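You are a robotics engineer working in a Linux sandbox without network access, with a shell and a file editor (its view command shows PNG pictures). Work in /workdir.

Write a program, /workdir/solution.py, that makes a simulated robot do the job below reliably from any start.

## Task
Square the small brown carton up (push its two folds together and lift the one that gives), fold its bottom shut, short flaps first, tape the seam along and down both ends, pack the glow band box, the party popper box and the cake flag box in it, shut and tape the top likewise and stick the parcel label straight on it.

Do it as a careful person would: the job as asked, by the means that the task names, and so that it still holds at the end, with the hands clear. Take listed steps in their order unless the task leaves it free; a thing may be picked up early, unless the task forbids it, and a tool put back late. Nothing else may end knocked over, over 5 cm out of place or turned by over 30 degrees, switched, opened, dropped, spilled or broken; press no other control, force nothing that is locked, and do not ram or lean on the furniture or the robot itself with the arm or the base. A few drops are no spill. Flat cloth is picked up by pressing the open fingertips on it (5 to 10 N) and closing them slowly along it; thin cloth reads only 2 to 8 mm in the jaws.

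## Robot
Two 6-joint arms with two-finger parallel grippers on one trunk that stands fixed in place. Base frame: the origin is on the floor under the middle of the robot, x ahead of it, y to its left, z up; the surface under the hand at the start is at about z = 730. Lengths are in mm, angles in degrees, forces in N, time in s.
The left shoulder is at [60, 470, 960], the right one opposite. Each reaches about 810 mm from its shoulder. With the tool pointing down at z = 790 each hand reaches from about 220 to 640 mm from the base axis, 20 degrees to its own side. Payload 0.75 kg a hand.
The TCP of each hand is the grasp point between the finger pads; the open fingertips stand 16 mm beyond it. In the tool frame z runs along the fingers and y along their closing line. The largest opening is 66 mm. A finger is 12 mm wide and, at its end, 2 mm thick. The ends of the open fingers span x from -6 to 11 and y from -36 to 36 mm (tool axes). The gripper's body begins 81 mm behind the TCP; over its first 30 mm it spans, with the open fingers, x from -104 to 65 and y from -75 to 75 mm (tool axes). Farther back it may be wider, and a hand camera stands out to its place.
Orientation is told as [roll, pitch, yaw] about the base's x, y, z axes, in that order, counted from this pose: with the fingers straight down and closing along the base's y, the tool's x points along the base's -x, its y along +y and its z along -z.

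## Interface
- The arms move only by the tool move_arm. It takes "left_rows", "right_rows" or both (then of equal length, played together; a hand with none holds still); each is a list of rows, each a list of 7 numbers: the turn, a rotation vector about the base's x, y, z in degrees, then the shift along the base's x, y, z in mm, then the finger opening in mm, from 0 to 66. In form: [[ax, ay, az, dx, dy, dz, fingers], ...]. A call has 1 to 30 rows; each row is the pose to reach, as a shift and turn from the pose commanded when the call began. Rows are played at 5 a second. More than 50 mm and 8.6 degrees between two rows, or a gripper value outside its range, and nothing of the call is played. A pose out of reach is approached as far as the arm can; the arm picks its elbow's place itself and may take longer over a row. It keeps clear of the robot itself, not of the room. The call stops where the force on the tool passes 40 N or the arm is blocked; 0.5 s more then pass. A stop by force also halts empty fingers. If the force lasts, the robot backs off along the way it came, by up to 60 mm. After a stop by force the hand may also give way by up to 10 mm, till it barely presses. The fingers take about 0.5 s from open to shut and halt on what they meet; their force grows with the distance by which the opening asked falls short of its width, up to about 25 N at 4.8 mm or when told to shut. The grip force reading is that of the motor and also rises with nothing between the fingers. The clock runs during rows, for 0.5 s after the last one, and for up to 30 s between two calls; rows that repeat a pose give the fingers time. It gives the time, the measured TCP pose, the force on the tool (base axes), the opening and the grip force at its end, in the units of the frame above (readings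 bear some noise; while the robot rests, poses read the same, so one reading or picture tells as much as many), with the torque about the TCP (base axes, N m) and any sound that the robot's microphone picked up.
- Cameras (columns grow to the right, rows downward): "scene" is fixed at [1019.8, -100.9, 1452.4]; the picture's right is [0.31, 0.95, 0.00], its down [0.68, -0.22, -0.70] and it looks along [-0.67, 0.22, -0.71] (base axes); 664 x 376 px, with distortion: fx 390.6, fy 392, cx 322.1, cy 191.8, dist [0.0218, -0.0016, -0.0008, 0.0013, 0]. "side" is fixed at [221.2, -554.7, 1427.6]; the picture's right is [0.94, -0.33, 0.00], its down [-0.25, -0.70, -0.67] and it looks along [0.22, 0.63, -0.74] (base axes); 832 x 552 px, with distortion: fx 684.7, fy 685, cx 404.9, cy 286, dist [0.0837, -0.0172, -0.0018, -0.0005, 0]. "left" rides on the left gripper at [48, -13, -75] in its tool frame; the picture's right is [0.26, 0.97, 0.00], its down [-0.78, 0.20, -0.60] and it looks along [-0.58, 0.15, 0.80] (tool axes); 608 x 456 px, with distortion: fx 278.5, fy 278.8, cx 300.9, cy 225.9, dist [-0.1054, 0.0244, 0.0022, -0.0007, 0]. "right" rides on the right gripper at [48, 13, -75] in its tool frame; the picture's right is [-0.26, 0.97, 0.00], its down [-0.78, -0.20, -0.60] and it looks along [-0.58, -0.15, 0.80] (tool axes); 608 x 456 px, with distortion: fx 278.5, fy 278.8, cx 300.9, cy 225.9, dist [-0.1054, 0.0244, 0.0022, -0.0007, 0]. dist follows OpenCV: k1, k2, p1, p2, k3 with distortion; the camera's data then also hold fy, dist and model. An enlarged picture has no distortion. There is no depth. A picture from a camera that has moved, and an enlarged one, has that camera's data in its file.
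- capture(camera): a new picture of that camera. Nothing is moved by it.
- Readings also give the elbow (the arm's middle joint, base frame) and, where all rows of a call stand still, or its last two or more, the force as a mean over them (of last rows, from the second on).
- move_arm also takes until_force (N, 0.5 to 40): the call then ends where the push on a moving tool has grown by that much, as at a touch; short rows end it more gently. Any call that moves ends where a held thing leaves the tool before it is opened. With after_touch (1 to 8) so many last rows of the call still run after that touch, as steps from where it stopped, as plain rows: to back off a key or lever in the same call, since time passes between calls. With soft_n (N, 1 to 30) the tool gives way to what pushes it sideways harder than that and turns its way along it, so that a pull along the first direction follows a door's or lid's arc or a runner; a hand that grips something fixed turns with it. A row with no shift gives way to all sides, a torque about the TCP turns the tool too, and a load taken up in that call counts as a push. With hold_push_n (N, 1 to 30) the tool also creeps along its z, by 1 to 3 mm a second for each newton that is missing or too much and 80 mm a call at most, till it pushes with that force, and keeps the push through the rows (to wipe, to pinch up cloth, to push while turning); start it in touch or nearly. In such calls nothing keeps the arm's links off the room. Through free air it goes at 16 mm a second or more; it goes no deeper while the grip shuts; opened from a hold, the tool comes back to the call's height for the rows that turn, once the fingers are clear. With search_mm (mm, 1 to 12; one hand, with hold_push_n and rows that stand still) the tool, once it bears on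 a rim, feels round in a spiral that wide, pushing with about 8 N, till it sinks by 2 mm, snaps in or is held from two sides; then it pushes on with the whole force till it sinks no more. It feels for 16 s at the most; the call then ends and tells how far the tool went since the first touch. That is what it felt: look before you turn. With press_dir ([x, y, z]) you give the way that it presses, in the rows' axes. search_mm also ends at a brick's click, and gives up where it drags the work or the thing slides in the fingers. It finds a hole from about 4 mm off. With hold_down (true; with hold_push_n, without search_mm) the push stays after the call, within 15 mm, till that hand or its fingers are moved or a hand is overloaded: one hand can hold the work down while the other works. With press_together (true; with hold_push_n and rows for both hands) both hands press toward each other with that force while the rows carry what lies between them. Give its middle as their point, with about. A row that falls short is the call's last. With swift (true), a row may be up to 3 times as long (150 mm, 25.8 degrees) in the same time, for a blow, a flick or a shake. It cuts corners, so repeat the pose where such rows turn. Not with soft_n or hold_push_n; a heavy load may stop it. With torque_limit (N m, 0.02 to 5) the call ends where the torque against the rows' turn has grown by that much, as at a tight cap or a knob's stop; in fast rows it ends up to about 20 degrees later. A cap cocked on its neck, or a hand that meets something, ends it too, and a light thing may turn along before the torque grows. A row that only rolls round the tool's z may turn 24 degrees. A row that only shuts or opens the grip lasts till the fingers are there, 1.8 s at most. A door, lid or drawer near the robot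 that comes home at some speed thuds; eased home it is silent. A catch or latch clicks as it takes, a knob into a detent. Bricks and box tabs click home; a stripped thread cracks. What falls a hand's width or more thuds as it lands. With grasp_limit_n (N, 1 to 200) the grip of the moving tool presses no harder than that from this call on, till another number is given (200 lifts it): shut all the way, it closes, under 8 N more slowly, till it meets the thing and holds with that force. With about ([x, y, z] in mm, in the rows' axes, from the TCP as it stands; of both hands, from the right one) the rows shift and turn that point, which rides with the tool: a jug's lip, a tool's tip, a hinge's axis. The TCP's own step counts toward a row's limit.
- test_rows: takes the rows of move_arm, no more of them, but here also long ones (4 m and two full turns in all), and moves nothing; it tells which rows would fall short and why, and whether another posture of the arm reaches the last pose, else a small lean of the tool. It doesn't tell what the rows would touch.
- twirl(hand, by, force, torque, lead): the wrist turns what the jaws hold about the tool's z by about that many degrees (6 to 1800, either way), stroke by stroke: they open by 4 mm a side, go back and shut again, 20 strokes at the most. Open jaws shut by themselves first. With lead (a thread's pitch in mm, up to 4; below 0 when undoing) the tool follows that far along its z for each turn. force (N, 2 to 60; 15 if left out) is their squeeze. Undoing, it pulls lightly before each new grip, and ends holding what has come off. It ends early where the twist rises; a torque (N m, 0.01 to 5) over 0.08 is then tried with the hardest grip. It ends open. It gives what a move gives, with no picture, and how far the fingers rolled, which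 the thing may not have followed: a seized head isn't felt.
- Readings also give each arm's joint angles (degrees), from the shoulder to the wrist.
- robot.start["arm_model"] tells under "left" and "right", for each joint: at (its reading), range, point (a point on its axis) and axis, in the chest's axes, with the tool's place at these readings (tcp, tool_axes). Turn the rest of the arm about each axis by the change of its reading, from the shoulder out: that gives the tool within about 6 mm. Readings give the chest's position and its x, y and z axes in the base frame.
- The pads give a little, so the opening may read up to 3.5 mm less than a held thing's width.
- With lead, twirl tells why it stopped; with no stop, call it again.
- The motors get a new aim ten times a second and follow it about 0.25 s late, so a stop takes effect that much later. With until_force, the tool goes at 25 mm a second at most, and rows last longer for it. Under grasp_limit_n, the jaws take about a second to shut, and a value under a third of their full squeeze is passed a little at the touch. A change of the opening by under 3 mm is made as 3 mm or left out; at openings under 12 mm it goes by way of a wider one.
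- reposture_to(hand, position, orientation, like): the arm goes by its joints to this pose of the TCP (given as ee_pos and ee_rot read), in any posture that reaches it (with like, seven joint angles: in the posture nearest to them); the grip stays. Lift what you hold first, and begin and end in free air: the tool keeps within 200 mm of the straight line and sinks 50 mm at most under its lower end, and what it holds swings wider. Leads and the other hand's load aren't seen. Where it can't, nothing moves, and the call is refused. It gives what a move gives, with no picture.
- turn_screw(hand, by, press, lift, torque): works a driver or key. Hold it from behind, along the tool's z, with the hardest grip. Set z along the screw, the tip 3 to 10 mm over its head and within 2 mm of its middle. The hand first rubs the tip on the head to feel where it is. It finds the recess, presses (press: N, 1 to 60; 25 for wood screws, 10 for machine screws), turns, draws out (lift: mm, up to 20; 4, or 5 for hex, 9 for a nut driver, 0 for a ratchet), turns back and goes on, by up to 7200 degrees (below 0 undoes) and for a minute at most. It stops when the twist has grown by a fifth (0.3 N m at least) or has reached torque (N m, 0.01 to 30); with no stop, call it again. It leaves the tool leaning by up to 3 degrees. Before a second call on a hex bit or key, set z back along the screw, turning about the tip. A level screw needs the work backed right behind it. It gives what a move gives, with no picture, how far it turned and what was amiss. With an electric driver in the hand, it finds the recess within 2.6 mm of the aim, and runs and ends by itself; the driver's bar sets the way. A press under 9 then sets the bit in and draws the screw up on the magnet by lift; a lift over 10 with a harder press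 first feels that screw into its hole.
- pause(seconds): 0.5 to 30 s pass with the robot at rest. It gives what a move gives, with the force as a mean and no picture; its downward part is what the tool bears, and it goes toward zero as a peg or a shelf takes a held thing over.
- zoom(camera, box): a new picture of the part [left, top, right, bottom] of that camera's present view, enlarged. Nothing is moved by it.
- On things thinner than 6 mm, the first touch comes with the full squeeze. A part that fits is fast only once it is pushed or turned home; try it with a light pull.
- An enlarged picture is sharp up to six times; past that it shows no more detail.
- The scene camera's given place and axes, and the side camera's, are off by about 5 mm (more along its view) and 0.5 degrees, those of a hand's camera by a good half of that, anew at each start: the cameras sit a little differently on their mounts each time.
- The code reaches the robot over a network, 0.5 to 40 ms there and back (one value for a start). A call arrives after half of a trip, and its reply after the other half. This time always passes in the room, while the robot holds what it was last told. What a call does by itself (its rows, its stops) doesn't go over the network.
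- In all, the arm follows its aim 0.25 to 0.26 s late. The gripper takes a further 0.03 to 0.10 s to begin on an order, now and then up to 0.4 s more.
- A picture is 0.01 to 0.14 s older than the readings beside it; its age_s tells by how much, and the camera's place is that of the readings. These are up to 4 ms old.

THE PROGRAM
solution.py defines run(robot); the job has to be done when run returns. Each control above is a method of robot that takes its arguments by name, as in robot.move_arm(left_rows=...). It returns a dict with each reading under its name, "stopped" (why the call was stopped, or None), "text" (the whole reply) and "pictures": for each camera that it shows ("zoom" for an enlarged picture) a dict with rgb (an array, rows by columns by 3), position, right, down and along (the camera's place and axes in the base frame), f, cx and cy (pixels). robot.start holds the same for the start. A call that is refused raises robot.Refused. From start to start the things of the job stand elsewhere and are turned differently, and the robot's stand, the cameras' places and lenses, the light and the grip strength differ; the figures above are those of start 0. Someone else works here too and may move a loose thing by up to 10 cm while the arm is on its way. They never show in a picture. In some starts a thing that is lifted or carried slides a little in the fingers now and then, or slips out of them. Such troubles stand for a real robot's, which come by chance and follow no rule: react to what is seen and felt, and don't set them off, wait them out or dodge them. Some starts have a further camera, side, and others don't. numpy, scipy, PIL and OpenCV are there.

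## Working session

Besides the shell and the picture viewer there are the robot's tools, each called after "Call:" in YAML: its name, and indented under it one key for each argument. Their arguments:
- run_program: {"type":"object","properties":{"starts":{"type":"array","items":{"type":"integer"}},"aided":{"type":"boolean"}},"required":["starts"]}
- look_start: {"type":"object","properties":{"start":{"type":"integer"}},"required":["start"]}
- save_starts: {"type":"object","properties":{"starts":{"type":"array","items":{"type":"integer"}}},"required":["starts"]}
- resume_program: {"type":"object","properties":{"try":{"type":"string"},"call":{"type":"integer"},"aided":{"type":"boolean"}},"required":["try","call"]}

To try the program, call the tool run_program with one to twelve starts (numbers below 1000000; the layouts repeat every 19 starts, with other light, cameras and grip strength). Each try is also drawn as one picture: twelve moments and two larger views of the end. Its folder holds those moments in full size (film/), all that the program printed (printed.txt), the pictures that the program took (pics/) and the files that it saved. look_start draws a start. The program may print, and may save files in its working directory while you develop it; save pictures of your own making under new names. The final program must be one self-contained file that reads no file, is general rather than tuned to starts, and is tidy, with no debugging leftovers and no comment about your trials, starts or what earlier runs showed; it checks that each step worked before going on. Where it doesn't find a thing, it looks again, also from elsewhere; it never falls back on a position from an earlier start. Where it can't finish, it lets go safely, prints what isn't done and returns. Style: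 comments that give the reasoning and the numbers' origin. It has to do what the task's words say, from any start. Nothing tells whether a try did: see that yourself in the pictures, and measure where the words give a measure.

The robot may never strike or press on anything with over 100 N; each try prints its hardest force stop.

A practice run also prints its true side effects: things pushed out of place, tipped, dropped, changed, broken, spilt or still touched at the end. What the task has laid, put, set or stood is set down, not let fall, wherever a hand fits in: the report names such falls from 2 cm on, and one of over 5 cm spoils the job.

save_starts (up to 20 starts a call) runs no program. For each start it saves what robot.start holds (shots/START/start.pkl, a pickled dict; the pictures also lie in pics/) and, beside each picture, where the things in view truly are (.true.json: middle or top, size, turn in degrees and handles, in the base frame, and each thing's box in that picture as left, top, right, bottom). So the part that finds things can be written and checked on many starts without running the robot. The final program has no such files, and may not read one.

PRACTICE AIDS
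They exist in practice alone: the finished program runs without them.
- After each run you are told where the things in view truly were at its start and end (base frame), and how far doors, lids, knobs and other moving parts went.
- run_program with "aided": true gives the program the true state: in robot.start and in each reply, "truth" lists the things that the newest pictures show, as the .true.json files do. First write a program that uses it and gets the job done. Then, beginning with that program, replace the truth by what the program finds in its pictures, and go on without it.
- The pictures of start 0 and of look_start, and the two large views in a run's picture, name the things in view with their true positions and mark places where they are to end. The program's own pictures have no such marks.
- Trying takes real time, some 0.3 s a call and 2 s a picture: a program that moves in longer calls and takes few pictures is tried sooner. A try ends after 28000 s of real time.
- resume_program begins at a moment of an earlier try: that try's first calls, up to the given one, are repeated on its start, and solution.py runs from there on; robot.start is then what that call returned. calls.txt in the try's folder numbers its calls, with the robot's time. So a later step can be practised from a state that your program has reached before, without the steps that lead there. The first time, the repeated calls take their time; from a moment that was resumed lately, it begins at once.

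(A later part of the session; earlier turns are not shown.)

```bash
cd /workdir; ls w; wc -l w/*.py solution.py; cat w/mk2.sh
```

```text
an1.py
an2.py
an3.py
an4.py
an5.py
an6.py
an7.py
base.py
bot.py
col.py
core.py
design.py
dev.py
dev2.py
dry.py
dry2.py
e1.py
e10.py
e11.py
e12.py
e13.py
e14.py
e15.py
e16.py
e17.py
e18.py
e19.py
e2.py
e20.py
e21.py
e22.py
e23.py
e24.py
e25.py
e26.py
e27.py
e28.py
e29.py
e3.py
e30.py
e31.py
e32.py
e33.py
e34.py
e35.py
e36.py
e37.py
e38.py
e39.py
e4.py
e40.py
e41.py
e42.py
e43.py
e44.py
e5.py
e6.py
e7.py
e8.py
e9.py
eye.py
fl.py
gl.py
gunlib.py
job.py
last.sh
lay.py
m1.png
m2.png
mk.sh
mk2.sh
mont.py
ortho.py
pk.py
rl.py
room.py
sfm.py
sh.py
t1.py
tp.py
    11 w/an1.py
    32 w/an2.py
    18 w/an3.py
    18 w/an4.py
     9 w/an5.py
    19 w/an6.py
    14 w/an7.py
   102 w/base.py
    93 w/bot.py
    16 w/col.py
   325 w/core.py
    35 w/design.py
    54 w/dev.py
   136 w/dev2.py
    45 w/dry.py
    55 w/dry2.py
    15 w/e1.py
    20 w/e10.py
    26 w/e11.py
    16 w/e12.py
    19 w/e13.py
    10 w/e14.py
    11 w/e15.py
     5 w/e16.py
    18 w/e17.py
     7 w/e18.py
    20 w/e19.py
    31 w/e2.py
    11 w/e20.py
    13 w/e21.py
    11 w/e22.py
    13 w/e23.py
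    18 w/e24.py
    17 w/e25.py
    16 w/e26.py
    17 w/e27.py
     6 w/e28.py
    17 w/e29.py
    15 w/e3.py
    12 w/e30.py
     7 w/e31.py
    14 w/e32.py
    16 w/e33.py
     6 w/e34.py
    17 w/e35.py
     4 w/e36.py
     9 w/e37.py
     6 w/e38.py
     7 w/e39.py
    14 w/e4.py
    11 w/e40.py
    11 w/e41.py
     8 w/e42.py
    12 w/e43.py
    14 w/e44.py
    10 w/e5.py
    18 w/e6.py
    17 w/e7.py
    15 w/e8.py
    14 w/e9.py
   190 w/eye.py
    36 w/fl.py
    32 w/gl.py
    13 w/gunlib.py
   689 w/job.py
    21 w/lay.py
    14 w/mont.py
    10 w/ortho.py
    20 w/pk.py
    26 w/rl.py
   241 w/room.py
    73 w/sfm.py
    33 w/sh.py
    14 w/t1.py
    42 w/tp.py
  1582 solution.py
  4612 total
#!/bin/sh
# w/mk2.sh 'python line' : dev build
cd /workdir; cat w/core.py w/room.py w/eye.py $(ls w/find.py 2>/dev/null) w/job.py w/dev2.py > solution.py; echo "$1" >> solution.py; python3 -c "import ast;ast.parse(open('solution.py').read())"
```

```bash
cd /workdir; cat w/core.py
```

```text
import itertools
import re
import numpy as np, cv2
from scipy.spatial.transform import Rotation
from scipy.optimize import least_squares
from scipy import sparse
from scipy.spatial.distance import cdist
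from scipy.sparse.csgraph import connected_components

HANDS = ('left', 'right')
SIDE = {'left': 1, 'right': -1}
OTHER = {'left': 'right', 'right': 'left'}
X, Y, Z = np.eye(3)
DOWN = np.diag([-1., 1, -1])
TABLE = 730.


class Trouble(Exception):
    """A step did not work."""


class Stopped(Trouble):
    """The robot ended a move early."""


class Dropped(Trouble):
    """What a hand carried has left it."""


def turn(vector):
    return Rotation.from_rotvec(np.asarray(vector, float), degrees=True).as_matrix()


def rotvec(R):
    return Rotation.from_matrix(R).as_rotvec(degrees=True)


def Rx(a):
    c, s = cos(a), sin(a)
    return np.array([[1, 0, 0], [0, c, -s], [0, s, c]])


def Ry(a):
    c, s = cos(a), sin(a)
    return np.array([[c, 0, s], [0, 1, 0], [-s, 0, c]])


def Rz(a):
    c, s = cos(a), sin(a)
    return np.array([[c, -s, 0], [s, c, 0], [0, 0, 1]])


def cos(a):
    return np.cos(np.radians(a))


def sin(a):
    return np.sin(np.radians(a))


def atan2(y, x):
    return np.degrees(np.arctan2(y, x))


def wrap(a, period=360.):
    return (a + period / 2) % period - period / 2


def norm(v):
    return float(np.linalg.norm(v))


def unit(v):
    return np.asarray(v, float) / norm(v)


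def vec(*values):
    return np.array(values, float)


def heading(az):
    return vec(cos(az), sin(az), 0)


def lean(az, tilt, roll=0.):
    return Rz(az) @ Ry(-tilt) @ DOWN @ Rz(roll)


def tip(place, R, at=(0, 0, 16)):
    """The TCP pose that brings the point `at` of the tool to a place."""
    return place - R @ vec(*at), R


def tool(z, y):
    z = unit(z)
    y = unit(y - z * (z @ y))
    return np.column_stack([np.cross(y, z), y, z])


SIGN = {'left': -1, 'right': 1}
LIMITS = np.array([[-175, 175], [-104, 70], [2, 178], [-175, 175], [-105, 126], [-175, 175]], float)
STIFFNESS = np.array([3.6, 7., 5.5, 1.3, 2., .25])
UPPER, KINK, FORE, HAND = np.hypot(60, 300), atan2(60, 300), 300., 199.7


def shoulder(h):
    return vec(60, -470 * SIGN[h], 960)


def links(h, q):
    s = SIGN[h]
    upper = Rz(s * q[0]) @ Ry(q[1])
    fore = upper @ Ry(q[2])
    elbow = shoulder(h) + upper @ vec(60, 0, 300)
    wrist = elbow + FORE * fore[:, 2]
    R = fore @ Rz(s * q[3]) @ Ry(q[4]) @ Rz(s * q[5])
    return elbow, wrist, wrist + HAND * R[:, 2], R


def forward(h, q):
    return links(h, q)[2:]


def inverse(h, p, R, near=None):
    s = SIGN[h]
    w = p - HAND * R[:, 2] - shoulder(h)
    c = (w @ w - UPPER ** 2 - FORE ** 2) / (2 * UPPER * FORE)
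    if abs(c) > 1:
        return None
    bend, waist = np.degrees(np.arccos(c)), atan2(w[1], w[0])
    rise = atan2(np.hypot(w[0], w[1]), w[2]) - atan2(FORE * sin(bend), UPPER + FORE * c)
    M = (Rz(waist) @ Ry(rise + bend)).T @ R
    q = vec(s * waist, rise - KINK, bend + KINK, s * atan2(M[1, 2], M[0, 2]),
            np.degrees(np.arccos(np.clip(M[2, 2], -1, 1))), s * atan2(M[2, 1], -M[2, 0]))
    if near is None:
        return q
    return min((near + wrap(o - near) for o in (q, flip(q))), key=lambda o: np.abs(o - near).sum())


def flip(q):
    """The same tool pose with the wrist bent the other way."""
    return wrap(q * vec(1, 1, 1, 1, -1, 1) + vec(0, 0, 0, 180, 0, 180))


def solve(h, p, R, flipped=False):
    q = inverse(h, p, R)
    return flip(q) if flipped and q is not None else q


def wrench(force, at=(0, 0, 0)):
    return np.r_[force, np.cross(at, force) / 1000]


def give(h, q, push):
    if not np.any(push):
        return np.zeros(6)
    p, R = forward(h, q)
    moved = [forward(h, q + step) for step in np.eye(6) * .01]
    levers = np.array([np.r_[(p1 - p) / 1000, np.radians(rotvec(R1 @ R.T))] for p1, R1 in moved]) / np.radians(.01)
    return levers @ push / STIFFNESS


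def margin(q):
    return -180. if q is None else float(min((q - LIMITS[:, 0]).min(), (LIMITS[:, 1] - q).min()))


class Arms:
    def __init__(self, robot):
        self.robot, self.last = robot, robot.start
        self.offset = {h: np.zeros(6) for h in HANDS}
        self.friction = {h: np.ones(6) for h in HANDS}
        self.sag = {h: np.zeros(6) for h in HANDS}
        self.grip = {h: self.last[h + '_width'] for h in HANDS}
        self.load = dict.fromkeys(HANDS)
        self.aim, self.push, self.sent, self.sense, self.trim = {}, {}, {}, {}, {}
        self.heard = []
        for h in HANDS:
            self.adopt(h)

    def call(self, name, **arguments):
        try:
            self.last = getattr(self.robot, name)(**arguments)
        except self.robot.Refused as refusal:
            raise Trouble(f'the robot refused a move: {refusal}')
        self.heard += ' '.join(re.findall(r'heard: (.*)', self.last['text'])).replace(',', ' ').split()
        return self.last['stopped']

    def reading(self, h):
        coarse = np.delete(np.array(self.last[h + '_joint angles'], float), 2)
        R = Rotation.from_euler('xyz', self.last[h + '_ee_rot'], degrees=True).as_matrix() @ DOWN
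        fine = inverse(h, np.array(self.last[h + '_ee_pos'], float), R, coarse)
        return coarse if fine is None or np.abs(fine - coarse).max() > .5 else fine

    def joints(self, h):
        return self.reading(h) + self.offset[h]

    def pose(self, h):
        return forward(h, self.joints(h))

    def goal(self, h):
        return forward(h, self.aim[h])

    def error(self, h):
        return self.pose(h)[0] - self.goal(h)[0]

    def width(self, h):
        return self.last[h + '_width']

    def adopt(self, h):
        self.aim[h], self.sent[h] = self.joints(h), self.reading(h)
        self.sense[h], self.trim[h], self.push[h] = np.zeros(6), np.zeros(6), np.zeros(6)

    def correct(self, h, offset):
        self.aim[h], self.offset[h] = self.aim[h] + offset - self.offset[h], offset

    def lag(self, h, q, sense):
        out = np.hypot(*(links(h, q)[1] - shoulder(h))[:2])
        middle = vec(0, .11 + .0023 * out, .385, 0, .075, 0) + self.sag[h]
        band = vec(.205, .62 + .00077 * out, .505, .3, .295, .3) * self.friction[h]
        return middle - sense * band + self.trim[h]

    def gauge(self):
        home, lags, model = dict(self.aim), [], []
        for side in (1, -1):
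            self.play([{h: (home[h] + side * t, self.grip[h], np.zeros(6)) for h in HANDS}
                       for t in (-1, -.5, 0, .5, 1, 1.3, 1.5, 1.5)])
            lags.append({h: self.reading(h) - self.sent[h] for h in HANDS})
            model.append({h: self.lag(h, self.aim[h], side) for h in HANDS})
        for h in HANDS:
            self.friction[h] *= np.clip((lags[1][h] - lags[0][h]) / (model[1][h] - model[0][h]), .4, 2)
            self.sag[h] += np.clip((lags[0][h] + lags[1][h] - model[0][h] - model[1][h]) / 2, -.4, .4)

    def jump(self, h, q):
        sense, self.trim[h] = np.sign(q - self.aim[h]), np.zeros(6)
        sent = q - self.offset[h] - self.lag(h, q, sense)
        p, R = forward(h, sent)
        stopped = self.call('reposture_to', hand=h, position=p.tolist(), like=np.insert(sent, 2, 0).tolist(),
                            orientation=Rotation.from_matrix(R @ DOWN).as_euler('xyz', degrees=True).tolist())
        self.aim[h], self.sent[h], self.sense[h] = q, sent, sense
        if stopped or np.abs(self.joints(h) - q).max() > 6:
            self.adopt(h)
            raise Stopped(f'the {h} arm did not take its posture')

    def plan(self, way, step, twist):
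        hands = [h for h in HANDS if any(h in stop for stop in way)]
        now = {h: (*self.goal(h), self.grip[h], self.push[h]) for h in hands}
        q, rows = dict(self.aim), []
        for stop in way:
            to = {h: [a if b is None else b for a, b in zip(now[h], (*stop.get(h, ()), *[None] * 4))] for h in hands}
            for h in hands:
                to[h][3] = to[h][3] if len(to[h][3]) == 6 else wrench(to[h][3])
            spin = {h: rotvec(to[h][1] @ now[h][1].T) for h in hands}
            count = int(max(max(norm(to[h][0] - now[h][0]) / step, norm(spin[h]) / twist,
                                norm(to[h][3] - now[h][3]) / 4) for h in hands) - 1e-6) + 1
            for t in np.arange(1, count + 1) / count:
                for h in hands:
                    p = now[h][0] + t * (to[h][0] - now[h][0])
                    q[h] = inverse(h, p, turn(t * spin[h]) @ now[h][1], q[h])
                    if q[h] is None or margin(q[h] - self.offset[h]) < 1:
                        raise Trouble(f'the {h} arm does not reach {np.round(p)}')
                rows.append({h: (q[h], *(now[h][k] + t * (to[h][k] - now[h][k]) for k in (2, 3))) for h in hands})
            now = to
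        return rows

    def play(self, rows, **options):
        hands = list(rows[0])
        sent, sense, steps = dict(self.sent), dict(self.sense), []
        wish = {h: self.aim[h] + give(h, self.aim[h], self.push[h]) for h in hands}
        for row in rows:
            before = dict(sent)
            for h, (q, _, push) in row.items():
                q = q + give(h, q, push)
                sense[h] = np.clip(sense[h] + (q - wish[h]) / .05, -1, 1)
                wish[h], sent[h] = q, q - self.offset[h] - self.lag(h, q, sense[h])
            ends = [(forward(h, before[h]), forward(h, sent[h])) for h in hands]
            parts = int(max(max(norm(b[0] - a[0]) / 48, norm(rotvec(b[1] @ a[1].T)) / 8.3) for a, b in ends)) + 1
            for t in np.arange(1, parts + 1) / parts:
                steps.append({h: (before[h] + t * (sent[h] - before[h]), sense[h], *row[h]) for h in hands})
        held = {h: (self.sent[h], self.sense[h], self.aim[h], self.grip[h], self.push[h]) for h in HANDS}
        for _ in range(len(steps) // 30 + 6):
            batch, arguments = steps[:30], {}
            for h in batch[0]:
                p0, R0 = forward(h, self.sent[h])
                poses = [(*forward(h, s[h][0]), s[h][3]) for s in batch]
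                arguments[h + '_rows'] = [np.r_[rotvec(R @ R0.T), p - p0, np.clip(g, 0, 66)].tolist() for p, R, g in poses]
            stopped = self.call('move_arm', **arguments, **options)
            if stopped:
                for h in HANDS:
                    self.adopt(h)
                if 'left the tool' not in stopped:
                    raise Stopped(stopped)
                if any(self.load[h] is not None and self.width(h) < 8 for h in HANDS):
                    raise Dropped(stopped)
                row = re.search(r'row (\d+)', stopped)
                steps = [{**held, **s} for s in steps[min(int(row.group(1)) if row else 1, len(steps)) - 1:]]
                continue
            for h in batch[0]:
                self.sent[h], self.sense[h], self.aim[h], self.grip[h], self.push[h] = batch[-1][h]
            steps = steps[30:]
            if not steps:
                return
        raise Stopped('the move was ended again and again')

    def move(self, way, step=40., twist=7., **options):
        self.play(self.plan(way, step, twist), **options)

    def go(self, h, p=None, R=None, g=None, push=None, **options):
        self.move([{h: (p, R, g, push)}], **options)

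    def shift(self, h, by, **options):
        self.go(h, self.goal(h)[0] + by, **options)

    def settle(self, *hands, within=.7, tries=2):
        for _ in range(tries):
            back, there = {}, {}
            for h in hands:
                if within < norm(self.error(h)) < 8:
                    miss = self.aim[h] - self.joints(h)
                    side = np.where(self.sense[h] < 0, -1., 1.)
                    again = (miss * side < -.03) | (np.abs(self.sense[h]) < 1)
                    self.trim[h] = self.trim[h] - np.clip(miss, -.6, .6)
                    back[h] = (self.aim[h] - .4 * side * again, self.grip[h], self.push[h])
                    there[h] = (self.aim[h], self.grip[h], self.push[h])
            if back:
                self.play([back, back, there])
```

```bash
cd /workdir; cat w/room.py
```

```text
# ---------------------------------------------------------------- shapes

class Block:
    """A box: its middle, axes and size."""

    def __init__(self, centre, R, size):
        self.centre, self.R, self.half = vec(*centre), R, vec(*size) / 2

    @property
    def yaw(self):
        return atan2(self.R[1, 0], self.R[0, 0])

    def at(self, point):
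        return self.centre + self.R @ vec(*point)

    def part(self, centre, size):
        return Block(self.at(centre), self.R, size)

    def blocks(self):
        return [self]


class Feeder(Block):
    """The label feeder; its x runs from the label's free edge into it."""

    def __init__(self, centre, R):
        super().__init__(centre, R, (118, 120, 75))

    def label(self):
        return self.part((-26, 0, 37.7), (114, 76, .2))

    def blocks(self):
        return [self, self.label()]


class Gun(Block):
    """The tape gun; its x runs from the handle to the nose and its z along the roll's axis."""

    ROLL, ROLLER, WEIGHT = (38, 8.5, 0), (141.5, -50.5, 0), (35, -5, 0)

    def __init__(self, centre, R):
        super().__init__(centre, R, (307, 125, 58))

    @classmethod
    def held(cls, hang, x, z):
        """The gun in the tool's axes, hanging by that angle about the closing line."""
        return cls((x, -16.5, z), Ry(-hang) @ Rx(180))

    def blocks(self):
        return [self.part((69, 0, 0), (170, 125, 58)), self.part((-88, -17, 0), (132, 22, 32))]

    def balls(self):
        parts = lattice(range(-140, -20, 20), [-17], [0], 15) + lattice([141.5], [-50.5], (-17, 0, 17), 13)
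        parts += [(38 + 36 * cos(a), 8.5 + 36 * sin(a), z, 18) for a in range(0, 360, 30) for z in (-10, 10)]
        parts += lattice([131], [-28], (-17, 0, 17), 10) + [(110, -40, -20, 12), (80, -35, -20, 12)]
        return moved(np.array(parts, float), self.centre, self.R)


class Carton:
    """The carton as twelve plates. Its long walls run along u, which points left; v points away from the robot.

    shear is the angle between its walls (2 when flat), upper holds the angles of the left, far, right and near
    flap of the end that is up (or that faces the robot while it lies), and lower is that of the other end's flaps."""

    def __init__(self, place, az, lying=False, shear=90., upper=(0, 0, 0, 0), lower=0.):
        self.place, self.az, self.lying = vec(*place[:2]), az, lying
        self.shear, self.upper, self.lower = shear, vec(*upper), lower
        self.u, self.v = heading(az), heading(az - 90)
        self.c = vec(*self.place, TABLE + (3.5 + 75 * sin(shear) if lying else 52 if lower else 126))

    def but(self, **changes):
        names = 'place', 'az', 'lying', 'shear', 'upper', 'lower'
        return Carton(**{**{name: getattr(self, name) for name in names}, **changes})

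    def blocks(self):
        """Inside it measures 220 x 150 x 101; the card is 3.5 thick and the flaps are 76 long."""
        R, x, y = Rz(self.az - 90) @ Ry(-90 * self.lying), 75 * sin(self.shear), 75 * cos(self.shear)
        corners = np.array([(-x, 110 + y, 0), (x, 110 - y, 0), (x, -110 - y, 0), (-x, y - 110, 0)]) @ R.T
        up, plates = R[:, 2], []
        for k, (a, b) in enumerate(zip(corners, np.roll(corners, -1, 0))):
            along, length, hinge = unit(b - a), norm(b - a), (46.2, 50.3)[k % 2]
            out = np.cross(up, along)
            middle = self.c + (a + b) / 2 + 1.75 * out
            plates.append(Block(middle, np.column_stack([along, out, up]), (length, 3.5, 101)))
            for end, angle in ((up, self.upper[k]), (-up, self.lower)):
                reach = cos(angle) * end - sin(angle) * out
                axes = np.column_stack([along, np.cross(reach, along), reach])
                plates.append(Block(middle + hinge * end + 38 * reach, axes, (length - 4, 3.5, 76)))
        return plates


def lattice(xs, ys, zs, radius):
    return [(x, y, z, radius) for x in xs for y in ys for z in zs]


# The gripper's body as balls in the tool's axes: rail, both cameras with their brackets, wrist.
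BODY = np.array(lattice((-13, 13), np.linspace(-61, 61, 7), [-84], 16) + lattice((-66, -88), (-7, 7), (-101, -119), 16)
                + lattice([60], (-10, 10), [-95], 12) + [(38, 0, -95, 14), (-40, 0, -115, 14)]
                + lattice([0], [0], (-120, -150, -180, -200), 36), float)
FINGER = np.array([ball for z, wide, thick in ((12, 3, 3), (0, 6, 4), (-15, 9, 6), (-32, 12, 9), (-52, 16, 10))
                   for ball in lattice((1 - wide, 1 + wide), [thick], [z], thick)], float)


def moved(balls, p, R):
    return np.c_[p + balls[:, :3] @ R.T, balls[:, 3]]


def arm_balls(h, q, opening=None, load=None):
    """An arm as balls (x, y, z, radius); without an opening the fingers are left out."""
    elbow, wrist, p, R = links(h, q)
    hand = [BODY] + [(FINGER + vec(0, opening / 2, 0, 0)) * vec(1, s, 1, 1) for s in (-1, 1) if opening is not None]
    hand = np.vstack(hand if load is None else hand + [load])
    return np.vstack([moved(hand, p, R), np.c_[np.linspace(elbow, wrist, 9), np.full(9, 38)]])


def gaps(balls, blocks):
    """For each block its distance from the nearest ball."""
    balls = balls.reshape(-1, 4)
    beyond = np.array([np.abs((balls[:, :3] - b.centre) @ b.R) - b.half for b in blocks])
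    return (np.linalg.norm(np.maximum(beyond, 0), axis=2) + np.minimum(beyond.max(2), 0) - balls[:, 3]).min(1)


def apart(a, b):
    return float((cdist(a[:, :3], b[:, :3]) - a[:, 3:] - b[:, 3]).min())


def comfort(h, q):
    """The room left in the joints, in mm or thereabouts. With the wrist over 585 from the shoulder, the
    elbow's friction alone reads as a force of 40 N and stops the arm."""
    return -200. if q is None else min(3 * (margin(q) - 5), 585 - norm(links(h, q)[1] - shoulder(h)))


class Traveller(Arms):
    """Arms that find their way between the things of the room."""

    # A high posture on the arm's own side, where the wrist can bend over.
    HUB = vec(20, 0, 115, 0, 30, 0)

    def __init__(self, robot):
        super().__init__(robot)
        self.room = {'table': [Block((500, 0, TABLE - 50), np.eye(3), (1000, 2000, 100))],
                     'stand': [Block((40, 0, 800), np.eye(3), (300, 1240, 66))],
                     'back of the bench': [Block((800, 0, 860), np.eye(3), (300, 1000, 280))]}

    def blocks(self, *without):
        return [block for name, blocks in self.room.items() if name not in without for block in blocks]

    def balls(self, h, q):
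        return arm_balls(h, q, self.grip[h] if self.load[h] is not None else 66, self.load[h])

    def ease(self, way, flipped=(), without=('table', 'carton'), blocks=None, fingers=True):
        """The least room that the stops of a way leave, toward things, each other and the joints' limits."""
        least, blocks = 99., self.blocks(*without) if blocks is None else blocks
        for stop in way:
            bodies = []
            for h, (p, R, opening, *_) in stop.items():
                q = solve(h, p, R, h in flipped)
                least = min(least, comfort(h, q))
                if q is not None:
                    bodies.append(arm_balls(h, q, opening if fingers else None))
            if bodies:
                least = min(least, gaps(np.vstack(bodies), blocks).min(), apart(*bodies) if len(bodies) > 1 else 99)
        return least

    def route(self, h, goal, other, pace):
        """Joint postures from here to the goal that keep 20 mm off all things, or as far off as the ends do."""
        start, blocks = self.aim[h], self.blocks()
        ends = [self.balls(h, q) for q in (start, goal)]
        wanted = np.minimum(gaps(np.array(ends), blocks), 20) - 1.5
        wanted_other = min(20, *(apart(end, other) for end in ends)) - 1.5

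        def raised(q, by):
            p, R = forward(h, q)
            return inverse(h, p + by, R, q)

        def detours():
            yield []
            hub = np.r_[self.HUB[:3], (start[3:] + goal[3:]) / 2]
            for by in (50 * Z, 110 * Z, 110 * Z - 60 * SIGN[h] * Y, 180 * Z - 60 * SIGN[h] * Y):
                first, last = raised(start, by), raised(goal, by)
                yield from ([first], [last], [first, last], [first, hub, last])
            chance = np.random.default_rng(0)
            for _ in range(150):
                yield [q + chance.normal(0, 1, 6) * vec(12, 12, 15, 15, 8, 20) for q in (start, (start + goal) / 2, goal)]

        for stations in detours():
            if all(margin(q) > 5 and q[4] * goal[4] > 0 and comfort(h, q) > 0 for q in stations):
                path = [start]
                for q in stations + [goal]:
                    path += list(np.linspace(path[-1], q, int(np.abs(q - path[-1]).max() / pace) + 2)[1:])
                fine = np.array([self.balls(h, (a + b) / 2) for a, b in zip(path, path[1:])] + [self.balls(h, q) for q in path])
                if (gaps(fine, blocks) > wanted).all() and apart(fine.reshape(-1, 4), other) > wanted_other:
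        return None

    def travel(self, goals, openings=None):
        """Bring one arm or both to joint postures."""
        bent = [h for h in goals if goals[h][4] * self.aim[h][4] < 0]
        if bent:
            hubs = {h: np.r_[self.HUB[:3], goals[h][3], 30 * np.sign(self.aim[h][4]), goals[h][5]] for h in bent}
            self.travel(hubs)
            for h in bent:
                self.jump(h, hubs[h] * vec(1, 1, 1, 1, -1, 1))
        for tries_left in (2, 1, 0):
            try:
                return self.play(self.journey(goals, {**self.grip, **(openings or {})}))
            except Stopped:
                if not tries_left:
                    raise

    def journey(self, goals, openings):
        pace = 7 if all(self.load[h] is None for h in goals) else 5
        for order in itertools.permutations(goals):
            at, paths = dict(self.aim), {}
            for h in order:
                paths[h] = self.route(h, goals[h], self.balls(OTHER[h], at[OTHER[h]]), pace)
                at[h] = goals[h]
            if all(path is not None for path in paths.values()):
                break
        else:
            raise Trouble('there is no free way for the arms')
        for h in goals:
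            self.trim[h] = np.zeros(6)
        lengths = [len(paths[h]) for h in order]
        for delay in (0, lengths[0] // 2, lengths[0]):
            rows = [{h: paths[h][np.clip(k - delay * n, 0, lengths[n] - 1)] for n, h in enumerate(order)}
                    for k in range(1, max(lengths[0], lengths[-1] + delay) + 1)]
            if len(order) == 1 or all(apart(*(self.balls(h, q) for h, q in row.items())) > 20 for row in rows):
                break
        return [{h: (q, openings[h] if 2 * k >= len(rows) else self.grip[h], np.zeros(6)) for h, q in row.items()}
                for k, row in enumerate(rows, 1)]

    def approach(self, stop, flipped=()):
        """Travel to a stop of a way."""
        goals = {h: solve(h, *stop[h][:2], h in flipped) for h in stop}
        for h, q in goals.items():
            if q is None or margin(q - self.offset[h]) < 2:
                raise Trouble(f'the {h} arm does not reach {np.round(stop[h][0])}')
        self.travel(goals, {h: stop[h][2] for h in stop})
```

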